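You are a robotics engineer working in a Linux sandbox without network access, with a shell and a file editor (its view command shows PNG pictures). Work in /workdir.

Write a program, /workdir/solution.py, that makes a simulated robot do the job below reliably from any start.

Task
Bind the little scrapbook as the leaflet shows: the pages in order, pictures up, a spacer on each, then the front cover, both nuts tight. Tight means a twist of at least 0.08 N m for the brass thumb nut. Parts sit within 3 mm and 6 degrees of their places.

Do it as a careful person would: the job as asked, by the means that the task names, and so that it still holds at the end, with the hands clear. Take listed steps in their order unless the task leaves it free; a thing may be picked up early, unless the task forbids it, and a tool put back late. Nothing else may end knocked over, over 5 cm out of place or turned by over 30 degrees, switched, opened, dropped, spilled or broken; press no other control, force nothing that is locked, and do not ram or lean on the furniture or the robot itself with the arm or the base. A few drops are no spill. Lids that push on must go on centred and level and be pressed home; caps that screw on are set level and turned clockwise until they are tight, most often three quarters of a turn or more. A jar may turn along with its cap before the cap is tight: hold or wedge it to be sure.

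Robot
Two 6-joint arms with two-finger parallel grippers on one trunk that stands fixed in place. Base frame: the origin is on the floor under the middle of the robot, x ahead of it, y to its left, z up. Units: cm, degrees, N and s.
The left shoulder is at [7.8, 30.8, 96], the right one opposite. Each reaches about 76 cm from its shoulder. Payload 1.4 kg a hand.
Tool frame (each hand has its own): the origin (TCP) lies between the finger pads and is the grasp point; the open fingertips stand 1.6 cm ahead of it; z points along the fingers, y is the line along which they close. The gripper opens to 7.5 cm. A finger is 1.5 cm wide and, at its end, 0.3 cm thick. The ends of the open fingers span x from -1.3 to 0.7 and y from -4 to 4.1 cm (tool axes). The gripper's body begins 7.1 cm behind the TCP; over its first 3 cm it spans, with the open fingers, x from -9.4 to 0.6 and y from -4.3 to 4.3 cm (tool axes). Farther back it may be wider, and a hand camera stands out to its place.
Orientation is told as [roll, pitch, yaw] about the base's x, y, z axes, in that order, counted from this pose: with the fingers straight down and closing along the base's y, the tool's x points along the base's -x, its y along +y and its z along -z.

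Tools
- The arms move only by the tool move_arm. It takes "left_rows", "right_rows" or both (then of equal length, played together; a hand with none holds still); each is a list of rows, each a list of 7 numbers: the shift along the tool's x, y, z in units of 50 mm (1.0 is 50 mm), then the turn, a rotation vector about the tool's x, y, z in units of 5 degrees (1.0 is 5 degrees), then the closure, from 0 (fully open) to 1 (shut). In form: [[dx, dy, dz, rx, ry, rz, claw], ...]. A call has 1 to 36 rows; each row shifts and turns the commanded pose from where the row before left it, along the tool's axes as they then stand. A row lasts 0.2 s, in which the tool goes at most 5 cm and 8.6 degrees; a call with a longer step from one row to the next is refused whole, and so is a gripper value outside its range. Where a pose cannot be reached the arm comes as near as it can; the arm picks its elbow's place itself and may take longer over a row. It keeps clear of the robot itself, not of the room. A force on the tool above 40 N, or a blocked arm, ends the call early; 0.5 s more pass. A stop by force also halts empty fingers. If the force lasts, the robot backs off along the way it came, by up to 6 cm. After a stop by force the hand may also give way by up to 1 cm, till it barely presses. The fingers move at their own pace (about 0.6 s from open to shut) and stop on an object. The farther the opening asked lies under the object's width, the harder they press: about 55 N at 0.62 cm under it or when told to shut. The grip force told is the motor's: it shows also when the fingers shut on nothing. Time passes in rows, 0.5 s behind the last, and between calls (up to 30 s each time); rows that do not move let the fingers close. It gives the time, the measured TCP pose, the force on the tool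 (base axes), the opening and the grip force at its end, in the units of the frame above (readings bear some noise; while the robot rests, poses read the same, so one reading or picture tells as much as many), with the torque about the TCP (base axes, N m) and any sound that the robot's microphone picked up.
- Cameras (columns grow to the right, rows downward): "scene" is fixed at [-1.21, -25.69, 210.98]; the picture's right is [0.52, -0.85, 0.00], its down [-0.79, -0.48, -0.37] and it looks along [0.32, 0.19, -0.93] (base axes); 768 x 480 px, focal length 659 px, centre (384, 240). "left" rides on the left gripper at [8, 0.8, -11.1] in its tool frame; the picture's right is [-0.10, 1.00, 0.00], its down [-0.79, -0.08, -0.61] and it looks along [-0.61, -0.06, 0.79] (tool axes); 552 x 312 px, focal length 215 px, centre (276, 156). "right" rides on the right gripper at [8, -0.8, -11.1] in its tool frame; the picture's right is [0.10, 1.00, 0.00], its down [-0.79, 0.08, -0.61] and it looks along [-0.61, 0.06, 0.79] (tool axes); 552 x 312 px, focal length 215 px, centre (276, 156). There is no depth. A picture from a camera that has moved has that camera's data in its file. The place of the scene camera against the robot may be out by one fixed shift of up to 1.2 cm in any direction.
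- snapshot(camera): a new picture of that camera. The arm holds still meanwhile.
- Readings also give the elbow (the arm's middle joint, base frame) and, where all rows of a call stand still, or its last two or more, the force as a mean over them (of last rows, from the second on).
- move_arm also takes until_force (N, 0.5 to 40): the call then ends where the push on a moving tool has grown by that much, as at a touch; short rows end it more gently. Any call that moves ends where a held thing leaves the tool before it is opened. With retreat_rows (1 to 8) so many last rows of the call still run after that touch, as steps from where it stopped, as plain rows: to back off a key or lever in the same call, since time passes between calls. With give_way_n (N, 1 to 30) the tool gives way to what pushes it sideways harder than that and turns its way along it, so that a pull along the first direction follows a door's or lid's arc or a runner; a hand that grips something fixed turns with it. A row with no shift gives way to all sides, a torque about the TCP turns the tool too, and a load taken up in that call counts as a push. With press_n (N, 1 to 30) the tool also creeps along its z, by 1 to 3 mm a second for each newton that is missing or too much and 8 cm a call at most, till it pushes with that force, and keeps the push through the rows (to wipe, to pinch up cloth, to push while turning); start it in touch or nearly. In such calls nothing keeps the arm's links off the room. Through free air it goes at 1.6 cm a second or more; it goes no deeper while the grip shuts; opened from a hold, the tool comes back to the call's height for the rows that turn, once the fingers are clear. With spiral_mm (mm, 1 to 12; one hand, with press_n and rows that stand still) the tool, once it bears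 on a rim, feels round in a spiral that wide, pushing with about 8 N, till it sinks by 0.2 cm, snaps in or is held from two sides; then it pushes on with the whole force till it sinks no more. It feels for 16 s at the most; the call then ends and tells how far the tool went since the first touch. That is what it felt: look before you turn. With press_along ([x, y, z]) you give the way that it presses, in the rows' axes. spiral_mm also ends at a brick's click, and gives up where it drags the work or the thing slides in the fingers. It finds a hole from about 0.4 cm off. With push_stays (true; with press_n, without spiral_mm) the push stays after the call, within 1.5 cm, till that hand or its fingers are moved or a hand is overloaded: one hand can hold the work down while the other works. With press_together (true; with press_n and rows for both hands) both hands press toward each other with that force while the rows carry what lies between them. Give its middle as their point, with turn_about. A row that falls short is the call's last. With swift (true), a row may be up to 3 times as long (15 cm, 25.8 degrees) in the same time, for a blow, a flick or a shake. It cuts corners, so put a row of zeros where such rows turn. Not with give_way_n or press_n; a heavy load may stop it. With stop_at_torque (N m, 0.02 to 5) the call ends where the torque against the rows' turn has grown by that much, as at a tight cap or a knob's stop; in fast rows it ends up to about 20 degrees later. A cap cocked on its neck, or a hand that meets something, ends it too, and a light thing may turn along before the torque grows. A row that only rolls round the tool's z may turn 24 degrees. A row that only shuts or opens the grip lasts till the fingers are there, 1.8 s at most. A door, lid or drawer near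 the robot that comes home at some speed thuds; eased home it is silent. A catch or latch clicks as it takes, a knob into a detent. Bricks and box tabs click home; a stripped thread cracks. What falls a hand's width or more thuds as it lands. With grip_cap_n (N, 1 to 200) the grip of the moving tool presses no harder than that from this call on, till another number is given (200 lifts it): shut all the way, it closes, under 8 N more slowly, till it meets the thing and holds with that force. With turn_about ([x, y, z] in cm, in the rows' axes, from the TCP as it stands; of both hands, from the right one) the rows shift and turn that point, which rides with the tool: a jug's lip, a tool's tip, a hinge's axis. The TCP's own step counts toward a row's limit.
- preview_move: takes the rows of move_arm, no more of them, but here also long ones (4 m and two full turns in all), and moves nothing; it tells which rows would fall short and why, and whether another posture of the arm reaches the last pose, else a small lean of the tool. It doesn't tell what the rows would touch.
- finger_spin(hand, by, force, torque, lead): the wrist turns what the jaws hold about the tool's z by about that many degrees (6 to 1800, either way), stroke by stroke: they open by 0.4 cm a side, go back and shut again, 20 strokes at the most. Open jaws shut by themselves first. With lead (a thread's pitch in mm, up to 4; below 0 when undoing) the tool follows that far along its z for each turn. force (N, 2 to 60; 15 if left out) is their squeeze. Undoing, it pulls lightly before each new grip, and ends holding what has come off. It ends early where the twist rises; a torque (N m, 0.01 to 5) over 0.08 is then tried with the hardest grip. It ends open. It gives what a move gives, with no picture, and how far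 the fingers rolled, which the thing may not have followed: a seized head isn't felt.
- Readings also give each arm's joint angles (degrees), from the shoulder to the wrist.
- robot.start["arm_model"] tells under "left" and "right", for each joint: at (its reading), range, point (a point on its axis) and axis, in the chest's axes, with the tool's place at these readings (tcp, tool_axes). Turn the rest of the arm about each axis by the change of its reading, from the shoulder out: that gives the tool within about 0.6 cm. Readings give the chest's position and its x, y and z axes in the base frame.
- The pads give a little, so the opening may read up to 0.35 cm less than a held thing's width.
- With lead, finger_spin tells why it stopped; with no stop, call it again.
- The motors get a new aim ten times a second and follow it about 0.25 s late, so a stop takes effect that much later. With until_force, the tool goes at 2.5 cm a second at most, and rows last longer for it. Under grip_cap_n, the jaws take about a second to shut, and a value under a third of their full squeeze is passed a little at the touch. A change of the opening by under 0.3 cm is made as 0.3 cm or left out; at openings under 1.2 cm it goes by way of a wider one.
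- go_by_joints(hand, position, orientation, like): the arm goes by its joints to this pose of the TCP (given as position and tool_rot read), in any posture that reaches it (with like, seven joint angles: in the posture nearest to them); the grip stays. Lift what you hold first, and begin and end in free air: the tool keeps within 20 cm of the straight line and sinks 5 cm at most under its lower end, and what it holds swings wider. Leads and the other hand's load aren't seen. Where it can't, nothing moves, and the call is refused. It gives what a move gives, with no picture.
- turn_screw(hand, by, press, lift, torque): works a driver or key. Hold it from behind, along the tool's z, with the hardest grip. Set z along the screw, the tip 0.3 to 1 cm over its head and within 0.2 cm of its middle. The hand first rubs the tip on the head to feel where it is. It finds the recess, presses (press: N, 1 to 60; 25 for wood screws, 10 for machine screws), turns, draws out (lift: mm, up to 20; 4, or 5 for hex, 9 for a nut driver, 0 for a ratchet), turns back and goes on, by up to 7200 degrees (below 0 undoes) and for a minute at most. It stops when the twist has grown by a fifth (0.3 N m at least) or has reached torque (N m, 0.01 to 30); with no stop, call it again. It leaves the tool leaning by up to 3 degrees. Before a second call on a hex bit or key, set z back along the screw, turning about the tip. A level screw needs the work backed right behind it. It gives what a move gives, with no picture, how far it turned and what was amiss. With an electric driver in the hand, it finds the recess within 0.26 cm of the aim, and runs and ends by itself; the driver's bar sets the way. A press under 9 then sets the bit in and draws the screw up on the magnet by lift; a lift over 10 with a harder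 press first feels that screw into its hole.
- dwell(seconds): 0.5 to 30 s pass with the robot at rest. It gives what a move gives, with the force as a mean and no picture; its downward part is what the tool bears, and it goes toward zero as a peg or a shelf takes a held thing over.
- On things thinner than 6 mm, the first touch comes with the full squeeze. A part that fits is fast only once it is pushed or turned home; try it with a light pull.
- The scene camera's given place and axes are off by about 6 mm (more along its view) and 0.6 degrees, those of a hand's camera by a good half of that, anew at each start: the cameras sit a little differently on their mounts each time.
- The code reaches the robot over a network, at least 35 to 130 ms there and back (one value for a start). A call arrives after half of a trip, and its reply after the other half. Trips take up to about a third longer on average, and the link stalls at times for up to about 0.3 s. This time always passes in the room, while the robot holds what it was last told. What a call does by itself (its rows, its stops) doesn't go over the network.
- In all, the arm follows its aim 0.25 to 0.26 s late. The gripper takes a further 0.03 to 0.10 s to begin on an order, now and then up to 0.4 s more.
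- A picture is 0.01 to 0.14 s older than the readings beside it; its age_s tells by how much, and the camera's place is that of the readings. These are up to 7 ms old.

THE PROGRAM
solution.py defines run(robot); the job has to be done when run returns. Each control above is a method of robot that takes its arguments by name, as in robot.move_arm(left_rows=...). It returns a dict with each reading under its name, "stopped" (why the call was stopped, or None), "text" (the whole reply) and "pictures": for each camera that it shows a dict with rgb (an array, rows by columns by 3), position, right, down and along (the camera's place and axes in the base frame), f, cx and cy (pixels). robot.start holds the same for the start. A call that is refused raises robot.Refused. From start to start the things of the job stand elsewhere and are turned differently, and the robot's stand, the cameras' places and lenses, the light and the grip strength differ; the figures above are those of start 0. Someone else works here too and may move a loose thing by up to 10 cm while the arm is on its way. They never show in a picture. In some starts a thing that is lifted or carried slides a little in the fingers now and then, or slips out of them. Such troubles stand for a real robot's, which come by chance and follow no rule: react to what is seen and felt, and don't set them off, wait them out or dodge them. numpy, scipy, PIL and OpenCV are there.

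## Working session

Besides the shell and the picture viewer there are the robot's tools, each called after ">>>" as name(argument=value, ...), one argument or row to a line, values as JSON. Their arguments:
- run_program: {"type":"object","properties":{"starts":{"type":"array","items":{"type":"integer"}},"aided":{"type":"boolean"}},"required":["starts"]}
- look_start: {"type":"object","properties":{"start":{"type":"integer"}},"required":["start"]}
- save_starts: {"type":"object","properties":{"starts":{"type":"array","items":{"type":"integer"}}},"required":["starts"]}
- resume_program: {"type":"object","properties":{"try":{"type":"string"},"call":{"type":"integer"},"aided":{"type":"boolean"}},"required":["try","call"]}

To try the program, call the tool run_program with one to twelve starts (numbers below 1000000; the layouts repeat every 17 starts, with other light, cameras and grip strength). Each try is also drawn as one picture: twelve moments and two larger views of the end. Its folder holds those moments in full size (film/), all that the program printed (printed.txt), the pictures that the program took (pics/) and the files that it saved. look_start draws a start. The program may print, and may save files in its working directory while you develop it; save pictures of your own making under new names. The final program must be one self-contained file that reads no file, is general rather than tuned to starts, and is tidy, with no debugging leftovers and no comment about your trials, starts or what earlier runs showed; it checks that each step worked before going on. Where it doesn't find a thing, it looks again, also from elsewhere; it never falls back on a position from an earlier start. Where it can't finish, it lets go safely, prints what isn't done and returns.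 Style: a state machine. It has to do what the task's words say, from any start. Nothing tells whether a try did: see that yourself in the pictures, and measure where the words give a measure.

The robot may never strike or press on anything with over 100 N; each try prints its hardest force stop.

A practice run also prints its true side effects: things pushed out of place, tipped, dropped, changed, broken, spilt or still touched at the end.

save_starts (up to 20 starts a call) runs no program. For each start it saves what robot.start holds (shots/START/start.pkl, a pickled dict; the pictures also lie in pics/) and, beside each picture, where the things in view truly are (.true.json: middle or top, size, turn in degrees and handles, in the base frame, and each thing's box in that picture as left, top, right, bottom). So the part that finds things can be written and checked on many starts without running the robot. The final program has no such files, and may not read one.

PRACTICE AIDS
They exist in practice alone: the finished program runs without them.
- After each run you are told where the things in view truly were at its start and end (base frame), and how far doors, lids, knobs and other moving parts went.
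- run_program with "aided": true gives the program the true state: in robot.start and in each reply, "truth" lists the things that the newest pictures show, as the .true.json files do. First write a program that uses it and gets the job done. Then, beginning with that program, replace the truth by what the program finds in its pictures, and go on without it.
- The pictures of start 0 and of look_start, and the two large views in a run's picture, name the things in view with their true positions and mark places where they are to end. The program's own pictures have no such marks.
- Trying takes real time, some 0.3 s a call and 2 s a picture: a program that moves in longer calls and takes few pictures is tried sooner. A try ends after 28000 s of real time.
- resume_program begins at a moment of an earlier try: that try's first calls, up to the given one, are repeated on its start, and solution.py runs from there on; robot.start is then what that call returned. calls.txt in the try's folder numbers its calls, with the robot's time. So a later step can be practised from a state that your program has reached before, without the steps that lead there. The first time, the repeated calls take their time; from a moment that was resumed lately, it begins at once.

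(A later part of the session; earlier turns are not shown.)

View /workdir/v/m0.png

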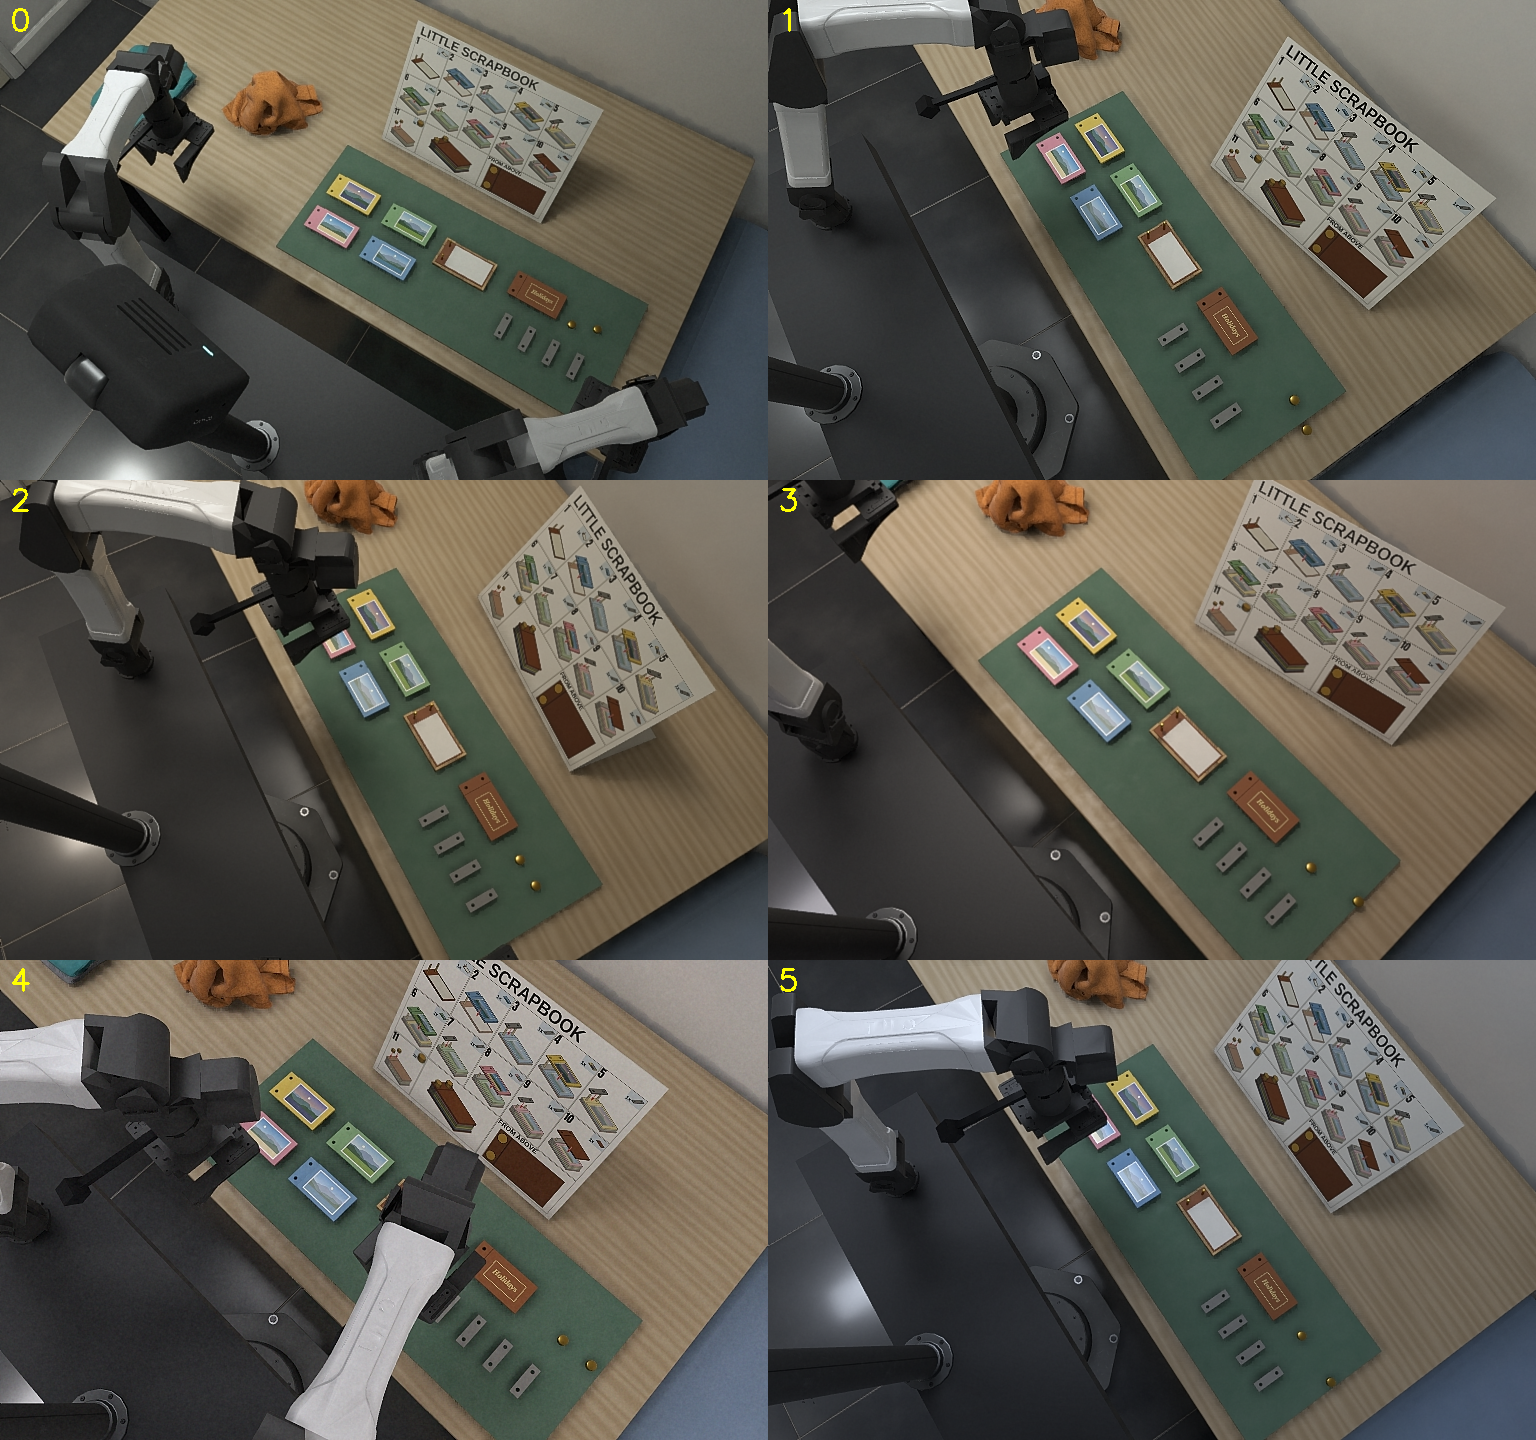

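View /workdir/v/m1.png

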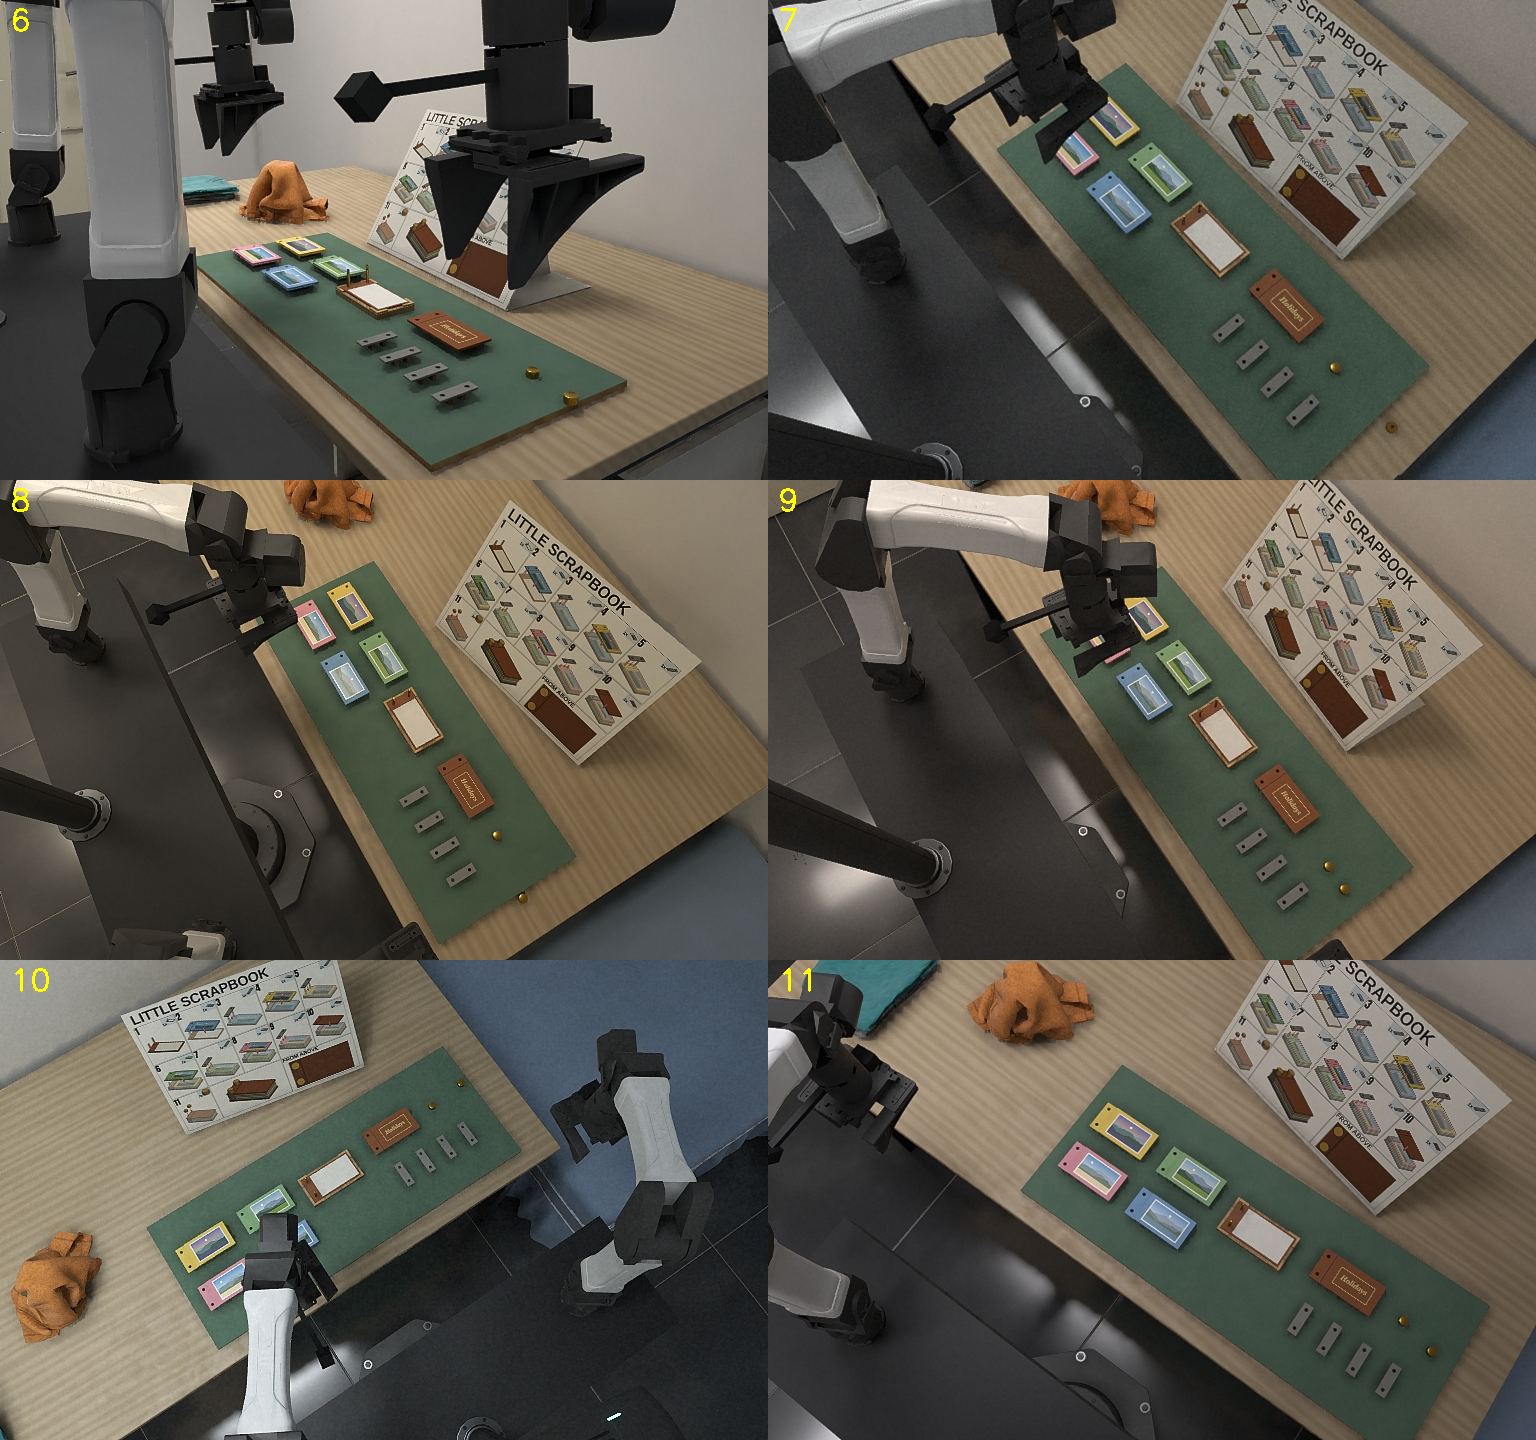

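View /workdir/v/m2.png

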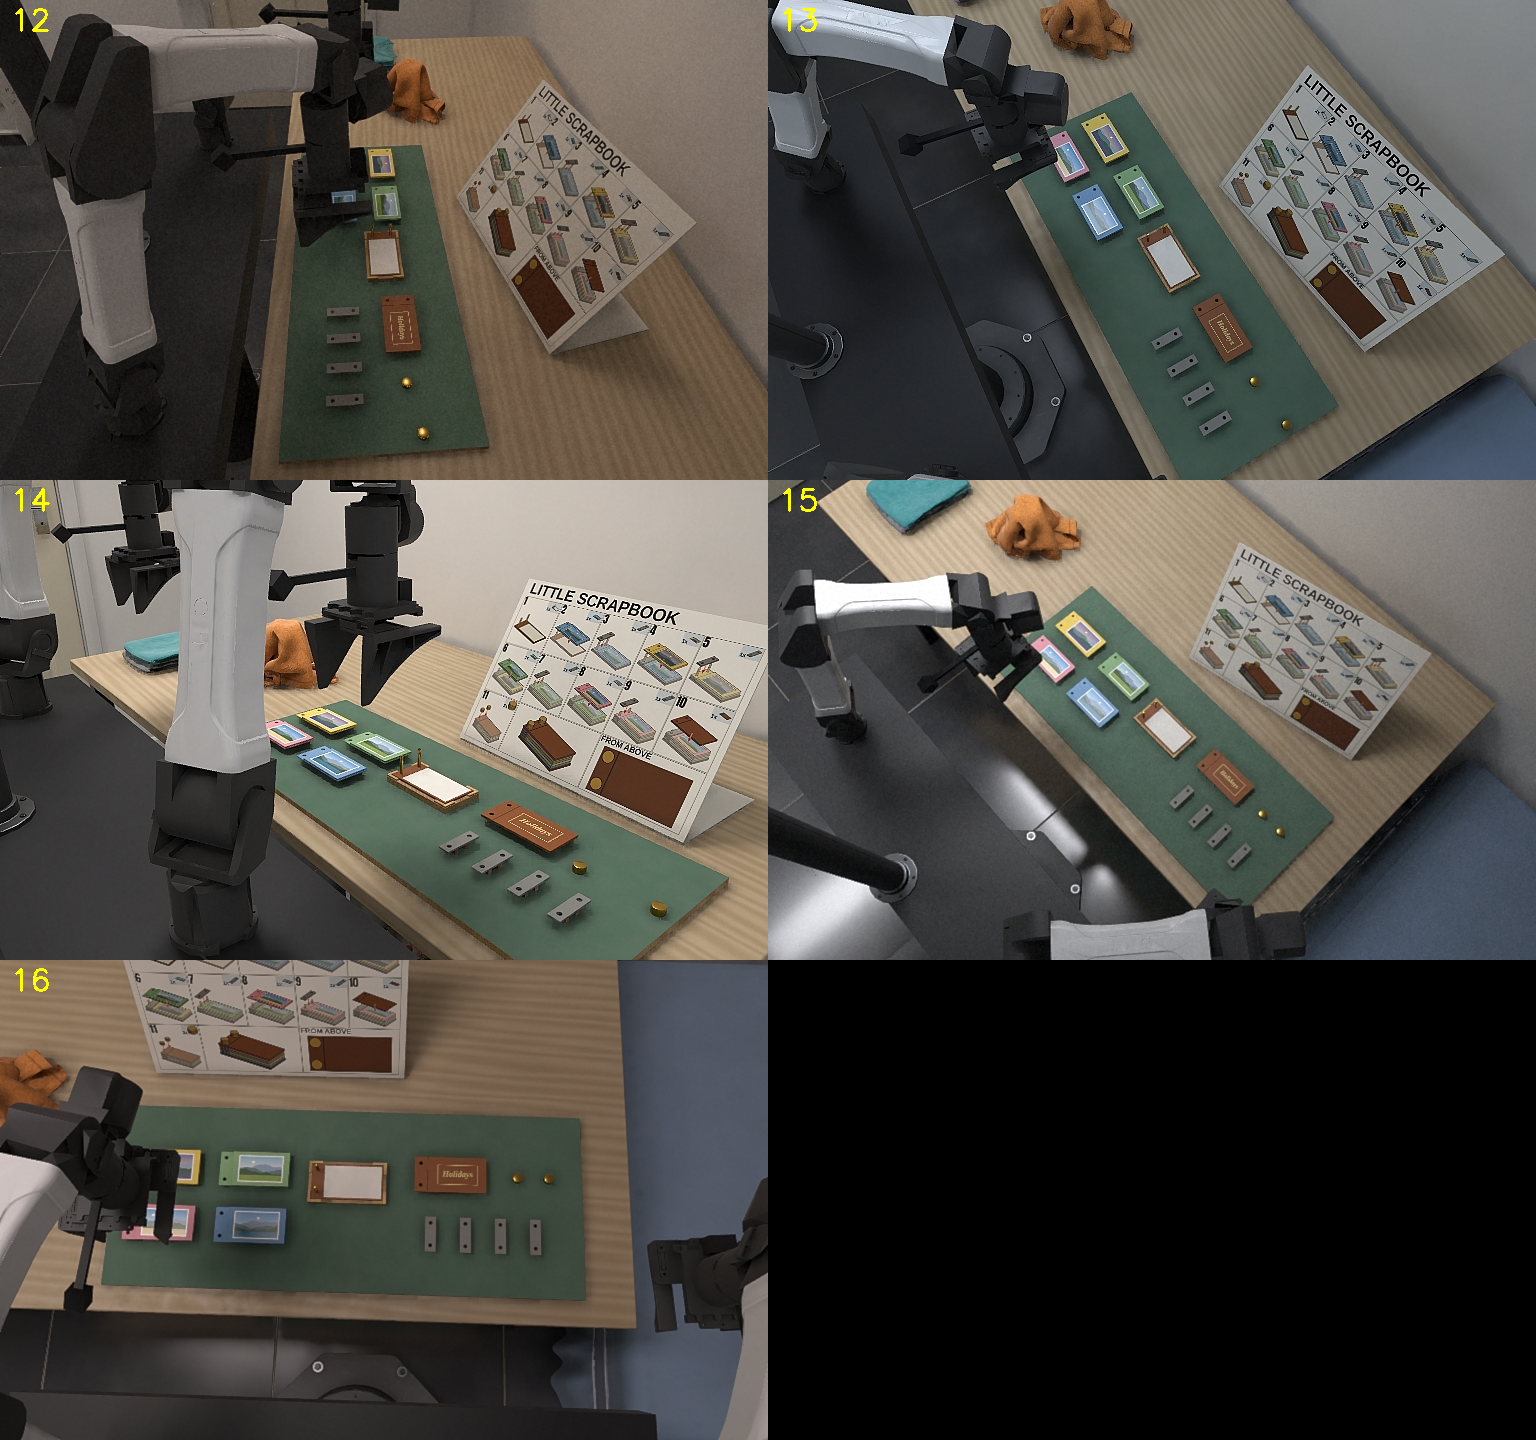

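```bash
cd /workdir; python3 -c "
import json,pickle,numpy as np
for i in range(17):
    s=pickle.load(open(f'shots/{i}/start.pkl','rb'))
    th={}
    for c in ['scene','left','right']:
        for t in json.load(open(f'shots/{i}/pics/000_{c}.true.json'))['things']:
            if 'shirt' in t['name']: continue
            th[(t['name'],tuple(t['centre']))]=t
    print('==',i,'L',s['left_position'],s['left_tool_rot'],'R',s['right_position'],s['right_tool_rot'],'chest',s['chest position'], 'f',[round(s['pictures'][c]['f']) for c in ['scene','left','right']], s['pictures']['scene']['position'],s['pictures']['left']['rgb'].shape)
    print('   ',' | '.join(f\"{k[0].split()[0][:2]+k[0].split()[-1][:2]} {list(k[1])} {t.get('yaw')}\" for k,t in sorted(th.items())))
"
python3 -c "
import pickle,cv2,numpy as np
s=pickle.load(open('/workdir/shots/14/start.pkl','rb'))
im=s['pictures']['scene']['rgb'][:,:,::-1]
cv2.imwrite('/workdir/v/a.png',cv2.resize(im[80:480,250:768],None,fx=3,fy=3,interpolation=cv2.INTER_CUBIC))
s=pickle.load(open('/workdir/shots/6/start.pkl','rb'))
im=s['pictures']['scene']['rgb'][:,:,::-1]
cv2.imwrite('/workdir/v/b.png',cv2.resize(im[220:440,220:620],None,fx=4,fy=4,interpolation=cv2.INTER_CUBIC))
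"
```

```text
== 0 L [28.66, 42.02, 98.43] [0.6, 1.1, 0.1] R [22.98, -50.22, 96.64] [-0.5, 0.1, -0.2] chest [-0.0, -0.0, 96.01] f [659, 215, 215] [ -1.21 -25.69 210.98] (312, 552, 3)
    blpa [42.0, 0.0, 75.7] -90.0 | brnu [49.3, -40.8, 74.9] 96.0 | brnu [51.1, -45.8, 74.9] 92.0 | grpa [51.2, 0.0, 75.7] -90.0 | grst [41.5, -45.0, 75.5] -90.0 | grst [41.5, -39.5, 75.5] -90.0 | grst [41.5, -34.0, 75.5] -90.0 | grst [41.5, -28.5, 75.5] -90.0 | pipa [42.0, 14.5, 75.7] -90.0 | scfr [51.2, -31.6, 75.6] -90.0 | yepa [51.2, 14.5, 75.7] -90.0
== 1 L [37.67, 19.67, 96.86] [-0.9, -1.0, -0.2] R [26.02, -46.59, 96.57] [-0.5, 0.5, -0.3] chest [-0.0, -0.02, 96.02] f [550, 215, 215] [ 30.77 -35.29 174.64] (312, 552, 3)
    blpa [47.0, 10.0, 75.7] -90.0 | brnu [57.1, -44.4, 74.0] 48.0 | brnu [58.1, -39.3, 74.9] -33.0 | grbo [52.0, -5.0, 74.6] -90.0 | grpa [56.2, 10.0, 75.7] -90.0 | grst [46.5, -35.0, 75.5] -90.0 | grst [46.5, -29.5, 75.5] -90.0 | grst [46.5, -24.0, 75.5] -90.0 | grst [46.5, -18.5, 75.5] -90.0 | pipa [47.0, 24.5, 75.7] -90.0 | scba [54.5, -5.1, 77.1] -90.0 | scfr [56.2, -21.6, 75.6] -90.0 | yepa [56.2, 24.5, 75.7] -90.0
== 2 L [30.39, 14.04, 99.54] [0.0, -0.3, -0.1] R [26.35, -46.34, 99.25] [-0.8, 0.7, -0.2] chest [-0.02, 0.0, 96.0] f [541, 215, 215] [ 24.23 -29.54 175.3 ] (312, 552, 3)
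    blpa [42.0, 10.0, 75.7] -90.0 | brnu [51.2, -37.5, 74.9] -90.0 | brnu [51.2, -32.5, 74.9] -90.0 | grbo [47.0, -5.0, 74.6] -90.0 | grpa [51.2, 10.0, 75.7] -90.0 | grst [41.5, -35.0, 75.5] -90.0 | grst [41.5, -29.5, 75.5] -90.0 | grst [41.5, -24.0, 75.5] -90.0 | grst [41.5, -18.5, 75.5] -90.0 | pipa [42.0, 24.5, 75.7] -90.0 | scba [49.5, -5.1, 77.1] -90.0 | scfr [51.2, -21.6, 75.6] -90.0 | yepa [51.2, 24.5, 75.7] -90.0
== 3 L [26.3, 46.18, 102.34] [1.2, 0.2, 0.3] R [26.43, -46.55, 99.62] [-0.3, -0.3, -0.3] chest [-0.01, -0.01, 96.0] f [629, 215, 215] [ 22.09 -27.45 180.07] (312, 552, 3)
    blpa [42.0, 10.0, 75.7] -90.0 | brnu [50.0, -33.9, 74.9] 121.0 | brnu [51.7, -42.6, 74.9] -71.0 | grpa [51.2, 10.0, 75.7] -90.0 | grst [41.5, -35.0, 75.5] -90.0 | grst [41.5, -29.5, 75.5] -90.0 | grst [41.5, -24.0, 75.5] -90.0 | grst [41.5, -18.5, 75.5] -90.0 | pipa [42.0, 24.5, 75.7] -90.0 | scfr [51.2, -21.6, 75.6] -90.0 | yepa [51.2, 24.5, 75.7] -90.0
== 4 L [25.69, 10.16, 102.03] [0.0, -0.8, -0.1] R [34.94, -18.28, 96.83] [0.7, -0.1, 0.1] chest [0.02, 0.01, 96.0] f [615, 215, 215] [ 24.08 -26.53 174.9 ] (312, 552, 3)
    blpa [42.0, 5.0, 75.7] -90.0 | brnu [50.5, -46.1, 74.9] 117.0 | brnu [50.5, -40.5, 74.9] -34.0 | grbo [47.0, -10.0, 74.6] -90.0 | grpa [51.2, 5.0, 75.7] -90.0 | grst [41.5, -40.0, 75.5] -90.0 | grst [41.5, -34.5, 75.5] -90.0 | grst [41.5, -29.0, 75.5] -90.0 | grst [41.5, -23.5, 75.5] -90.0 | pipa [42.0, 19.5, 75.7] -90.0 | scba [49.5, -10.1, 77.1] -90.0 | scfr [51.2, -26.6, 75.6] -90.0 | scle [74.7, -5.5, 86.8] -91.0 | yepa [51.2, 19.5, 75.7] -90.0
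== 5 L [29.5, 15.7, 102.97] [-0.9, -0.3, -0.2] R [26.17, -46.43, 96.53] [-0.4, 0.4, -0.3] chest [0.0, -0.01, 96.01] f [539, 215, 215] [ 27.23 -16.26 176.93] (312, 552, 3)
    blpa [42.0, 10.0, 75.7] -90.0 | brnu [50.6, -41.9, 74.9] 160.0 | brnu [51.2, -32.5, 74.9] -90.0 | grbo [47.0, -5.0, 74.6] -90.0 | grpa [51.2, 10.0, 75.7] -90.0 | grst [41.5, -35.0, 75.5] -90.0 | grst [41.5, -29.5, 75.5] -90.0 | grst [41.5, -24.0, 75.5] -90.0 | grst [41.5, -18.5, 75.5] -90.0 | pipa [42.0, 24.5, 75.7] -90.0 | scba [49.5, -5.1, 77.1] -90.0 | scfr [51.2, -21.6, 75.6] -90.0 | yepa [51.2, 24.5, 75.7] -90.0
== 6 L [32.11, 22.36, 98.99] [0.0, 1.1, -0.2] R [28.9, -42.12, 99.62] [-1.0, 0.6, -0.6] chest [-0.01, -0.0, 96.0] f [659, 215, 215] [ -1.9  -76.69 115.31] (312, 552, 3)
    blpa [42.0, 20.0, 75.7] -90.0 | brnu [52.3, -32.6, 74.9] -14.0 | brnu [53.0, -25.9, 74.9] -46.0 | grbo [47.0, 5.0, 74.6] -90.0 | grpa [51.2, 20.0, 75.7] -90.0 | grst [41.5, -25.0, 75.5] -90.0 | grst [41.5, -19.5, 75.5] -90.0 | grst [41.5, -14.0, 75.5] -90.0 | grst [41.5, -8.5, 75.5] -90.0 | pipa [42.0, 34.5, 75.7] -90.0 | scba [49.5, 5.0, 77.1] -90.0 | scfr [51.2, -11.5, 75.6] -90.0 | yepa [51.2, 34.5, 75.7] -90.0
== 7 L [31.58, 23.94, 102.26] [0.5, -0.5, -0.2] R [28.82, -41.89, 96.49] [-0.3, 0.6, -0.3] chest [-0.0, 0.0, 95.99] f [647, 215, 215] [ 14.42 -21.42 175.62] (312, 552, 3)
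    blpa [42.0, 20.0, 75.7] -90.0 | brnu [50.1, -23.7, 74.9] 142.0 | brnu [50.4, -35.5, 74.0] 5.0 | grbo [47.0, 5.0, 74.6] -90.0 | grpa [51.2, 20.0, 75.7] -90.0 | grst [41.5, -25.0, 75.5] -90.0 | grst [41.5, -19.5, 75.5] -90.0 | grst [41.5, -14.0, 75.5] -90.0 | grst [41.5, -8.5, 75.5] -90.0 | pipa [42.0, 34.5, 75.7] -90.0 | scba [49.5, 4.9, 77.1] -90.0 | scfr [51.2, -11.6, 75.6] -90.0 | yepa [51.2, 34.5, 75.7] -90.0
== 8 L [31.71, 11.42, 96.88] [0.1, -1.1, -0.1] R [24.45, -48.32, 100.32] [-0.6, 0.3, -0.2] chest [0.01, 0.0, 96.0] f [515, 215, 215] [ 31.79 -36.99 173.43] (312, 552, 3)
    blpa [47.0, 5.0, 75.7] -90.0 | brnu [54.1, -49.1, 74.0] -31.0 | brnu [56.2, -37.5, 74.9] -90.0 | grbo [52.0, -10.0, 74.6] -90.0 | grpa [56.2, 5.0, 75.7] -90.0 | grst [46.5, -40.0, 75.5] -90.0 | grst [46.5, -34.5, 75.5] -90.0 | grst [46.5, -29.0, 75.5] -90.0 | grst [46.5, -23.5, 75.5] -90.0 | pipa [47.0, 19.5, 75.7] -90.0 | scba [54.5, -10.1, 77.1] -90.0 | scfr [56.2, -26.6, 75.6] -90.0 | yepa [56.2, 19.5, 75.7] -90.0
== 9 L [30.78, 12.89, 96.88] [-1.0, -0.5, -0.3] R [26.07, -46.08, 96.57] [-0.1, 0.9, -0.2] chest [0.0, 0.02, 95.99] f [559, 215, 215] [ 17.97 -29.09 172.63] (312, 552, 3)
    blpa [42.0, 10.0, 75.7] -90.0 | brnu [49.5, -39.1, 74.9] 71.0 | brnu [49.8, -34.8, 74.9] 103.0 | grbo [47.0, -5.0, 74.6] -90.0 | grpa [51.2, 10.0, 75.7] -90.0 | grst [41.5, -35.0, 75.5] -90.0 | grst [41.5, -29.5, 75.5] -90.0 | grst [41.5, -24.0, 75.5] -90.0 | grst [41.5, -18.5, 75.5] -90.0 | pipa [42.0, 24.5, 75.7] -90.0 | scba [49.5, -5.1, 77.1] -90.0 | scfr [51.2, -21.6, 75.6] -90.0 | yepa [51.2, 24.5, 75.7] -90.0
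== 10 L [30.82, 13.19, 96.79] [-0.2, -0.5, -0.2] R [26.33, -46.41, 96.6] [-0.3, 0.1, -0.3] chest [-0.0, 0.0, 96.0] f [659, 215, 215] [ 15.57   7.66 211.53] (312, 552, 3)
    blpa [47.0, 10.0, 75.7] -90.0 | brnu [56.2, -32.5, 74.9] -90.0 | brnu [57.1, -40.9, 74.9] -61.0 | grbo [52.0, -5.0, 74.6] -90.0 | grpa [56.2, 10.0, 75.7] -90.0 | grst [46.5, -35.0, 75.5] -90.0 | grst [46.5, -29.5, 75.5] -90.0 | grst [46.5, -24.0, 75.5] -90.0 | grst [46.5, -18.5, 75.5] -90.0 | pipa [47.0, 24.5, 75.7] -90.0 | scba [54.5, -5.1, 77.1] -90.0 | scfr [56.2, -21.6, 75.6] -90.0 | yepa [56.2, 24.5, 75.7] -90.0
== 11 L [27.41, 44.31, 96.41] [0.9, 0.6, 0.2] R [24.74, -48.06, 96.63] [-0.6, 0.2, -0.4] chest [0.01, -0.0, 96.01] f [657, 215, 215] [ 23.13 -10.47 185.25] (312, 552, 3)
    blpa [47.0, 5.0, 75.7] -90.0 | brnu [54.6, -43.6, 74.9] -73.0 | brnu [56.2, -37.5, 74.9] -90.0 | grpa [56.2, 5.0, 75.7] -90.0 | grst [46.5, -40.0, 75.5] -90.0 | grst [46.5, -34.5, 75.5] -90.0 | grst [46.5, -29.0, 75.5] -90.0 | grst [46.5, -23.5, 75.5] -90.0 | pipa [47.0, 19.5, 75.7] -90.0 | scfr [56.2, -26.6, 75.6] -90.0 | yepa [56.2, 19.5, 75.7] -90.0
== 12 L [29.74, 26.46, 100.49] [0.5, -0.9, -0.2] R [26.74, -6.76, 96.79] [0.1, -1.0, 0.1] chest [0.0, -0.01, 95.99] f [492, 215, 215] [ 34.02 -60.98 145.62] (312, 552, 3)
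    blpa [32.0, 20.0, 75.7] -90.0 | brnu [41.2, -22.5, 74.9] -90.0 | brnu [42.7, -30.7, 74.9] -43.0 | grbo [37.0, 5.0, 74.6] -90.0 | grpa [41.2, 20.0, 75.7] -90.0 | grst [31.5, -25.0, 75.5] -90.0 | grst [31.5, -19.5, 75.5] -90.0 | grst [31.5, -14.0, 75.5] -90.0 | grst [31.5, -8.5, 75.5] -90.0 | pipa [32.0, 34.5, 75.7] -90.0 | scba [39.5, 4.9, 77.1] -90.0 | scfr [41.2, -11.6, 75.6] -90.0 | yepa [41.2, 34.5, 75.7] -90.0
== 13 L [32.52, 9.42, 96.87] [-0.2, -1.4, -0.1] R [24.67, -48.19, 99.75] [-0.5, 0.2, -0.2] chest [0.01, 0.01, 96.0] f [551, 215, 215] [ 33.13 -40.71 173.93] (312, 552, 3)
    blpa [47.0, 5.0, 75.7] -90.0 | brnu [56.2, -37.5, 74.9] -90.0 | brnu [57.0, -46.2, 74.9] 87.0 | grbo [52.0, -10.0, 74.6] -90.0 | grpa [56.2, 5.0, 75.7] -90.0 | grst [46.5, -40.0, 75.5] -90.0 | grst [46.5, -34.5, 75.5] -90.0 | grst [46.5, -29.0, 75.5] -90.0 | grst [46.5, -23.5, 75.5] -90.0 | pipa [47.0, 19.5, 75.7] -90.0 | scba [54.5, -10.1, 77.1] -90.0 | scfr [56.2, -26.6, 75.6] -90.0 | yepa [56.2, 19.5, 75.7] -90.0
== 14 L [27.71, 44.06, 96.53] [1.0, 0.6, 0.3] R [30.34, -14.22, 96.85] [1.0, -0.6, 0.0] chest [-0.0, -0.01, 96.0] f [659, 215, 215] [-10.05 -72.   122.21] (312, 552, 3)
    blpa [42.0, 5.0, 75.7] -90.0 | brnu [49.3, -35.9, 74.9] 92.0 | brnu [49.5, -45.9, 74.9] -95.0 | grbo [47.0, -10.0, 74.6] -90.0 | grpa [51.2, 5.0, 75.7] -90.0 | grst [41.5, -40.0, 75.5] -90.0 | grst [41.5, -34.5, 75.5] -90.0 | grst [41.5, -29.0, 75.5] -90.0 | grst [41.5, -23.5, 75.5] -90.0 | pipa [42.0, 19.5, 75.7] -90.0 | scba [49.5, -10.1, 77.1] -90.0 | scfr [51.2, -26.6, 75.6] -90.0 | yepa [51.2, 19.5, 75.7] -90.0
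== 15 L [30.71, 13.01, 96.84] [-0.8, -0.3, -0.3] R [24.88, -48.26, 102.12] [-1.1, 0.2, -0.5] chest [-0.01, 0.01, 96.0] f [659, 215, 215] [ 17.95 -43.21 208.39] (312, 552, 3)
    blpa [47.0, 5.0, 75.7] -90.0 | brnu [56.2, -42.5, 74.9] -90.0 | brnu [56.2, -37.5, 74.9] -90.0 | grbo [52.0, -10.0, 74.6] -90.0 | grpa [56.2, 5.0, 75.7] -90.0 | grst [46.5, -40.0, 75.5] -90.0 | grst [46.5, -34.5, 75.5] -90.0 | grst [46.5, -29.0, 75.5] -90.0 | grst [46.5, -23.5, 75.5] -90.0 | pipa [47.0, 19.5, 75.7] -90.0 | scba [54.5, -10.1, 77.1] -90.0 | scfr [56.2, -26.6, 75.6] -90.0 | yepa [56.2, 19.5, 75.7] -90.0
== 16 L [36.02, 24.54, 96.81] [0.5, -1.0, 0.0] R [27.66, -43.92, 96.51] [-0.8, 0.7, -0.2] chest [0.01, -0.0, 96.0] f [655, 215, 215] [ 22.63  -6.55 178.38] (312, 552, 3)
    blpa [42.0, 15.0, 75.7] -90.0 | brnu [51.2, -32.5, 74.9] -90.0 | brnu [51.2, -27.5, 74.9] -90.0 | grbo [47.0, 0.0, 74.6] -90.0 | grpa [51.2, 15.0, 75.7] -90.0 | grst [41.5, -30.0, 75.5] -90.0 | grst [41.5, -24.5, 75.5] -90.0 | grst [41.5, -19.0, 75.5] -90.0 | grst [41.5, -13.5, 75.5] -90.0 | pipa [42.0, 29.5, 75.7] -90.0 | scba [49.5, -0.1, 77.1] -90.0 | scfr [51.2, -16.6, 75.6] -90.0 | yepa [51.2, 29.5, 75.7] -90.0
```

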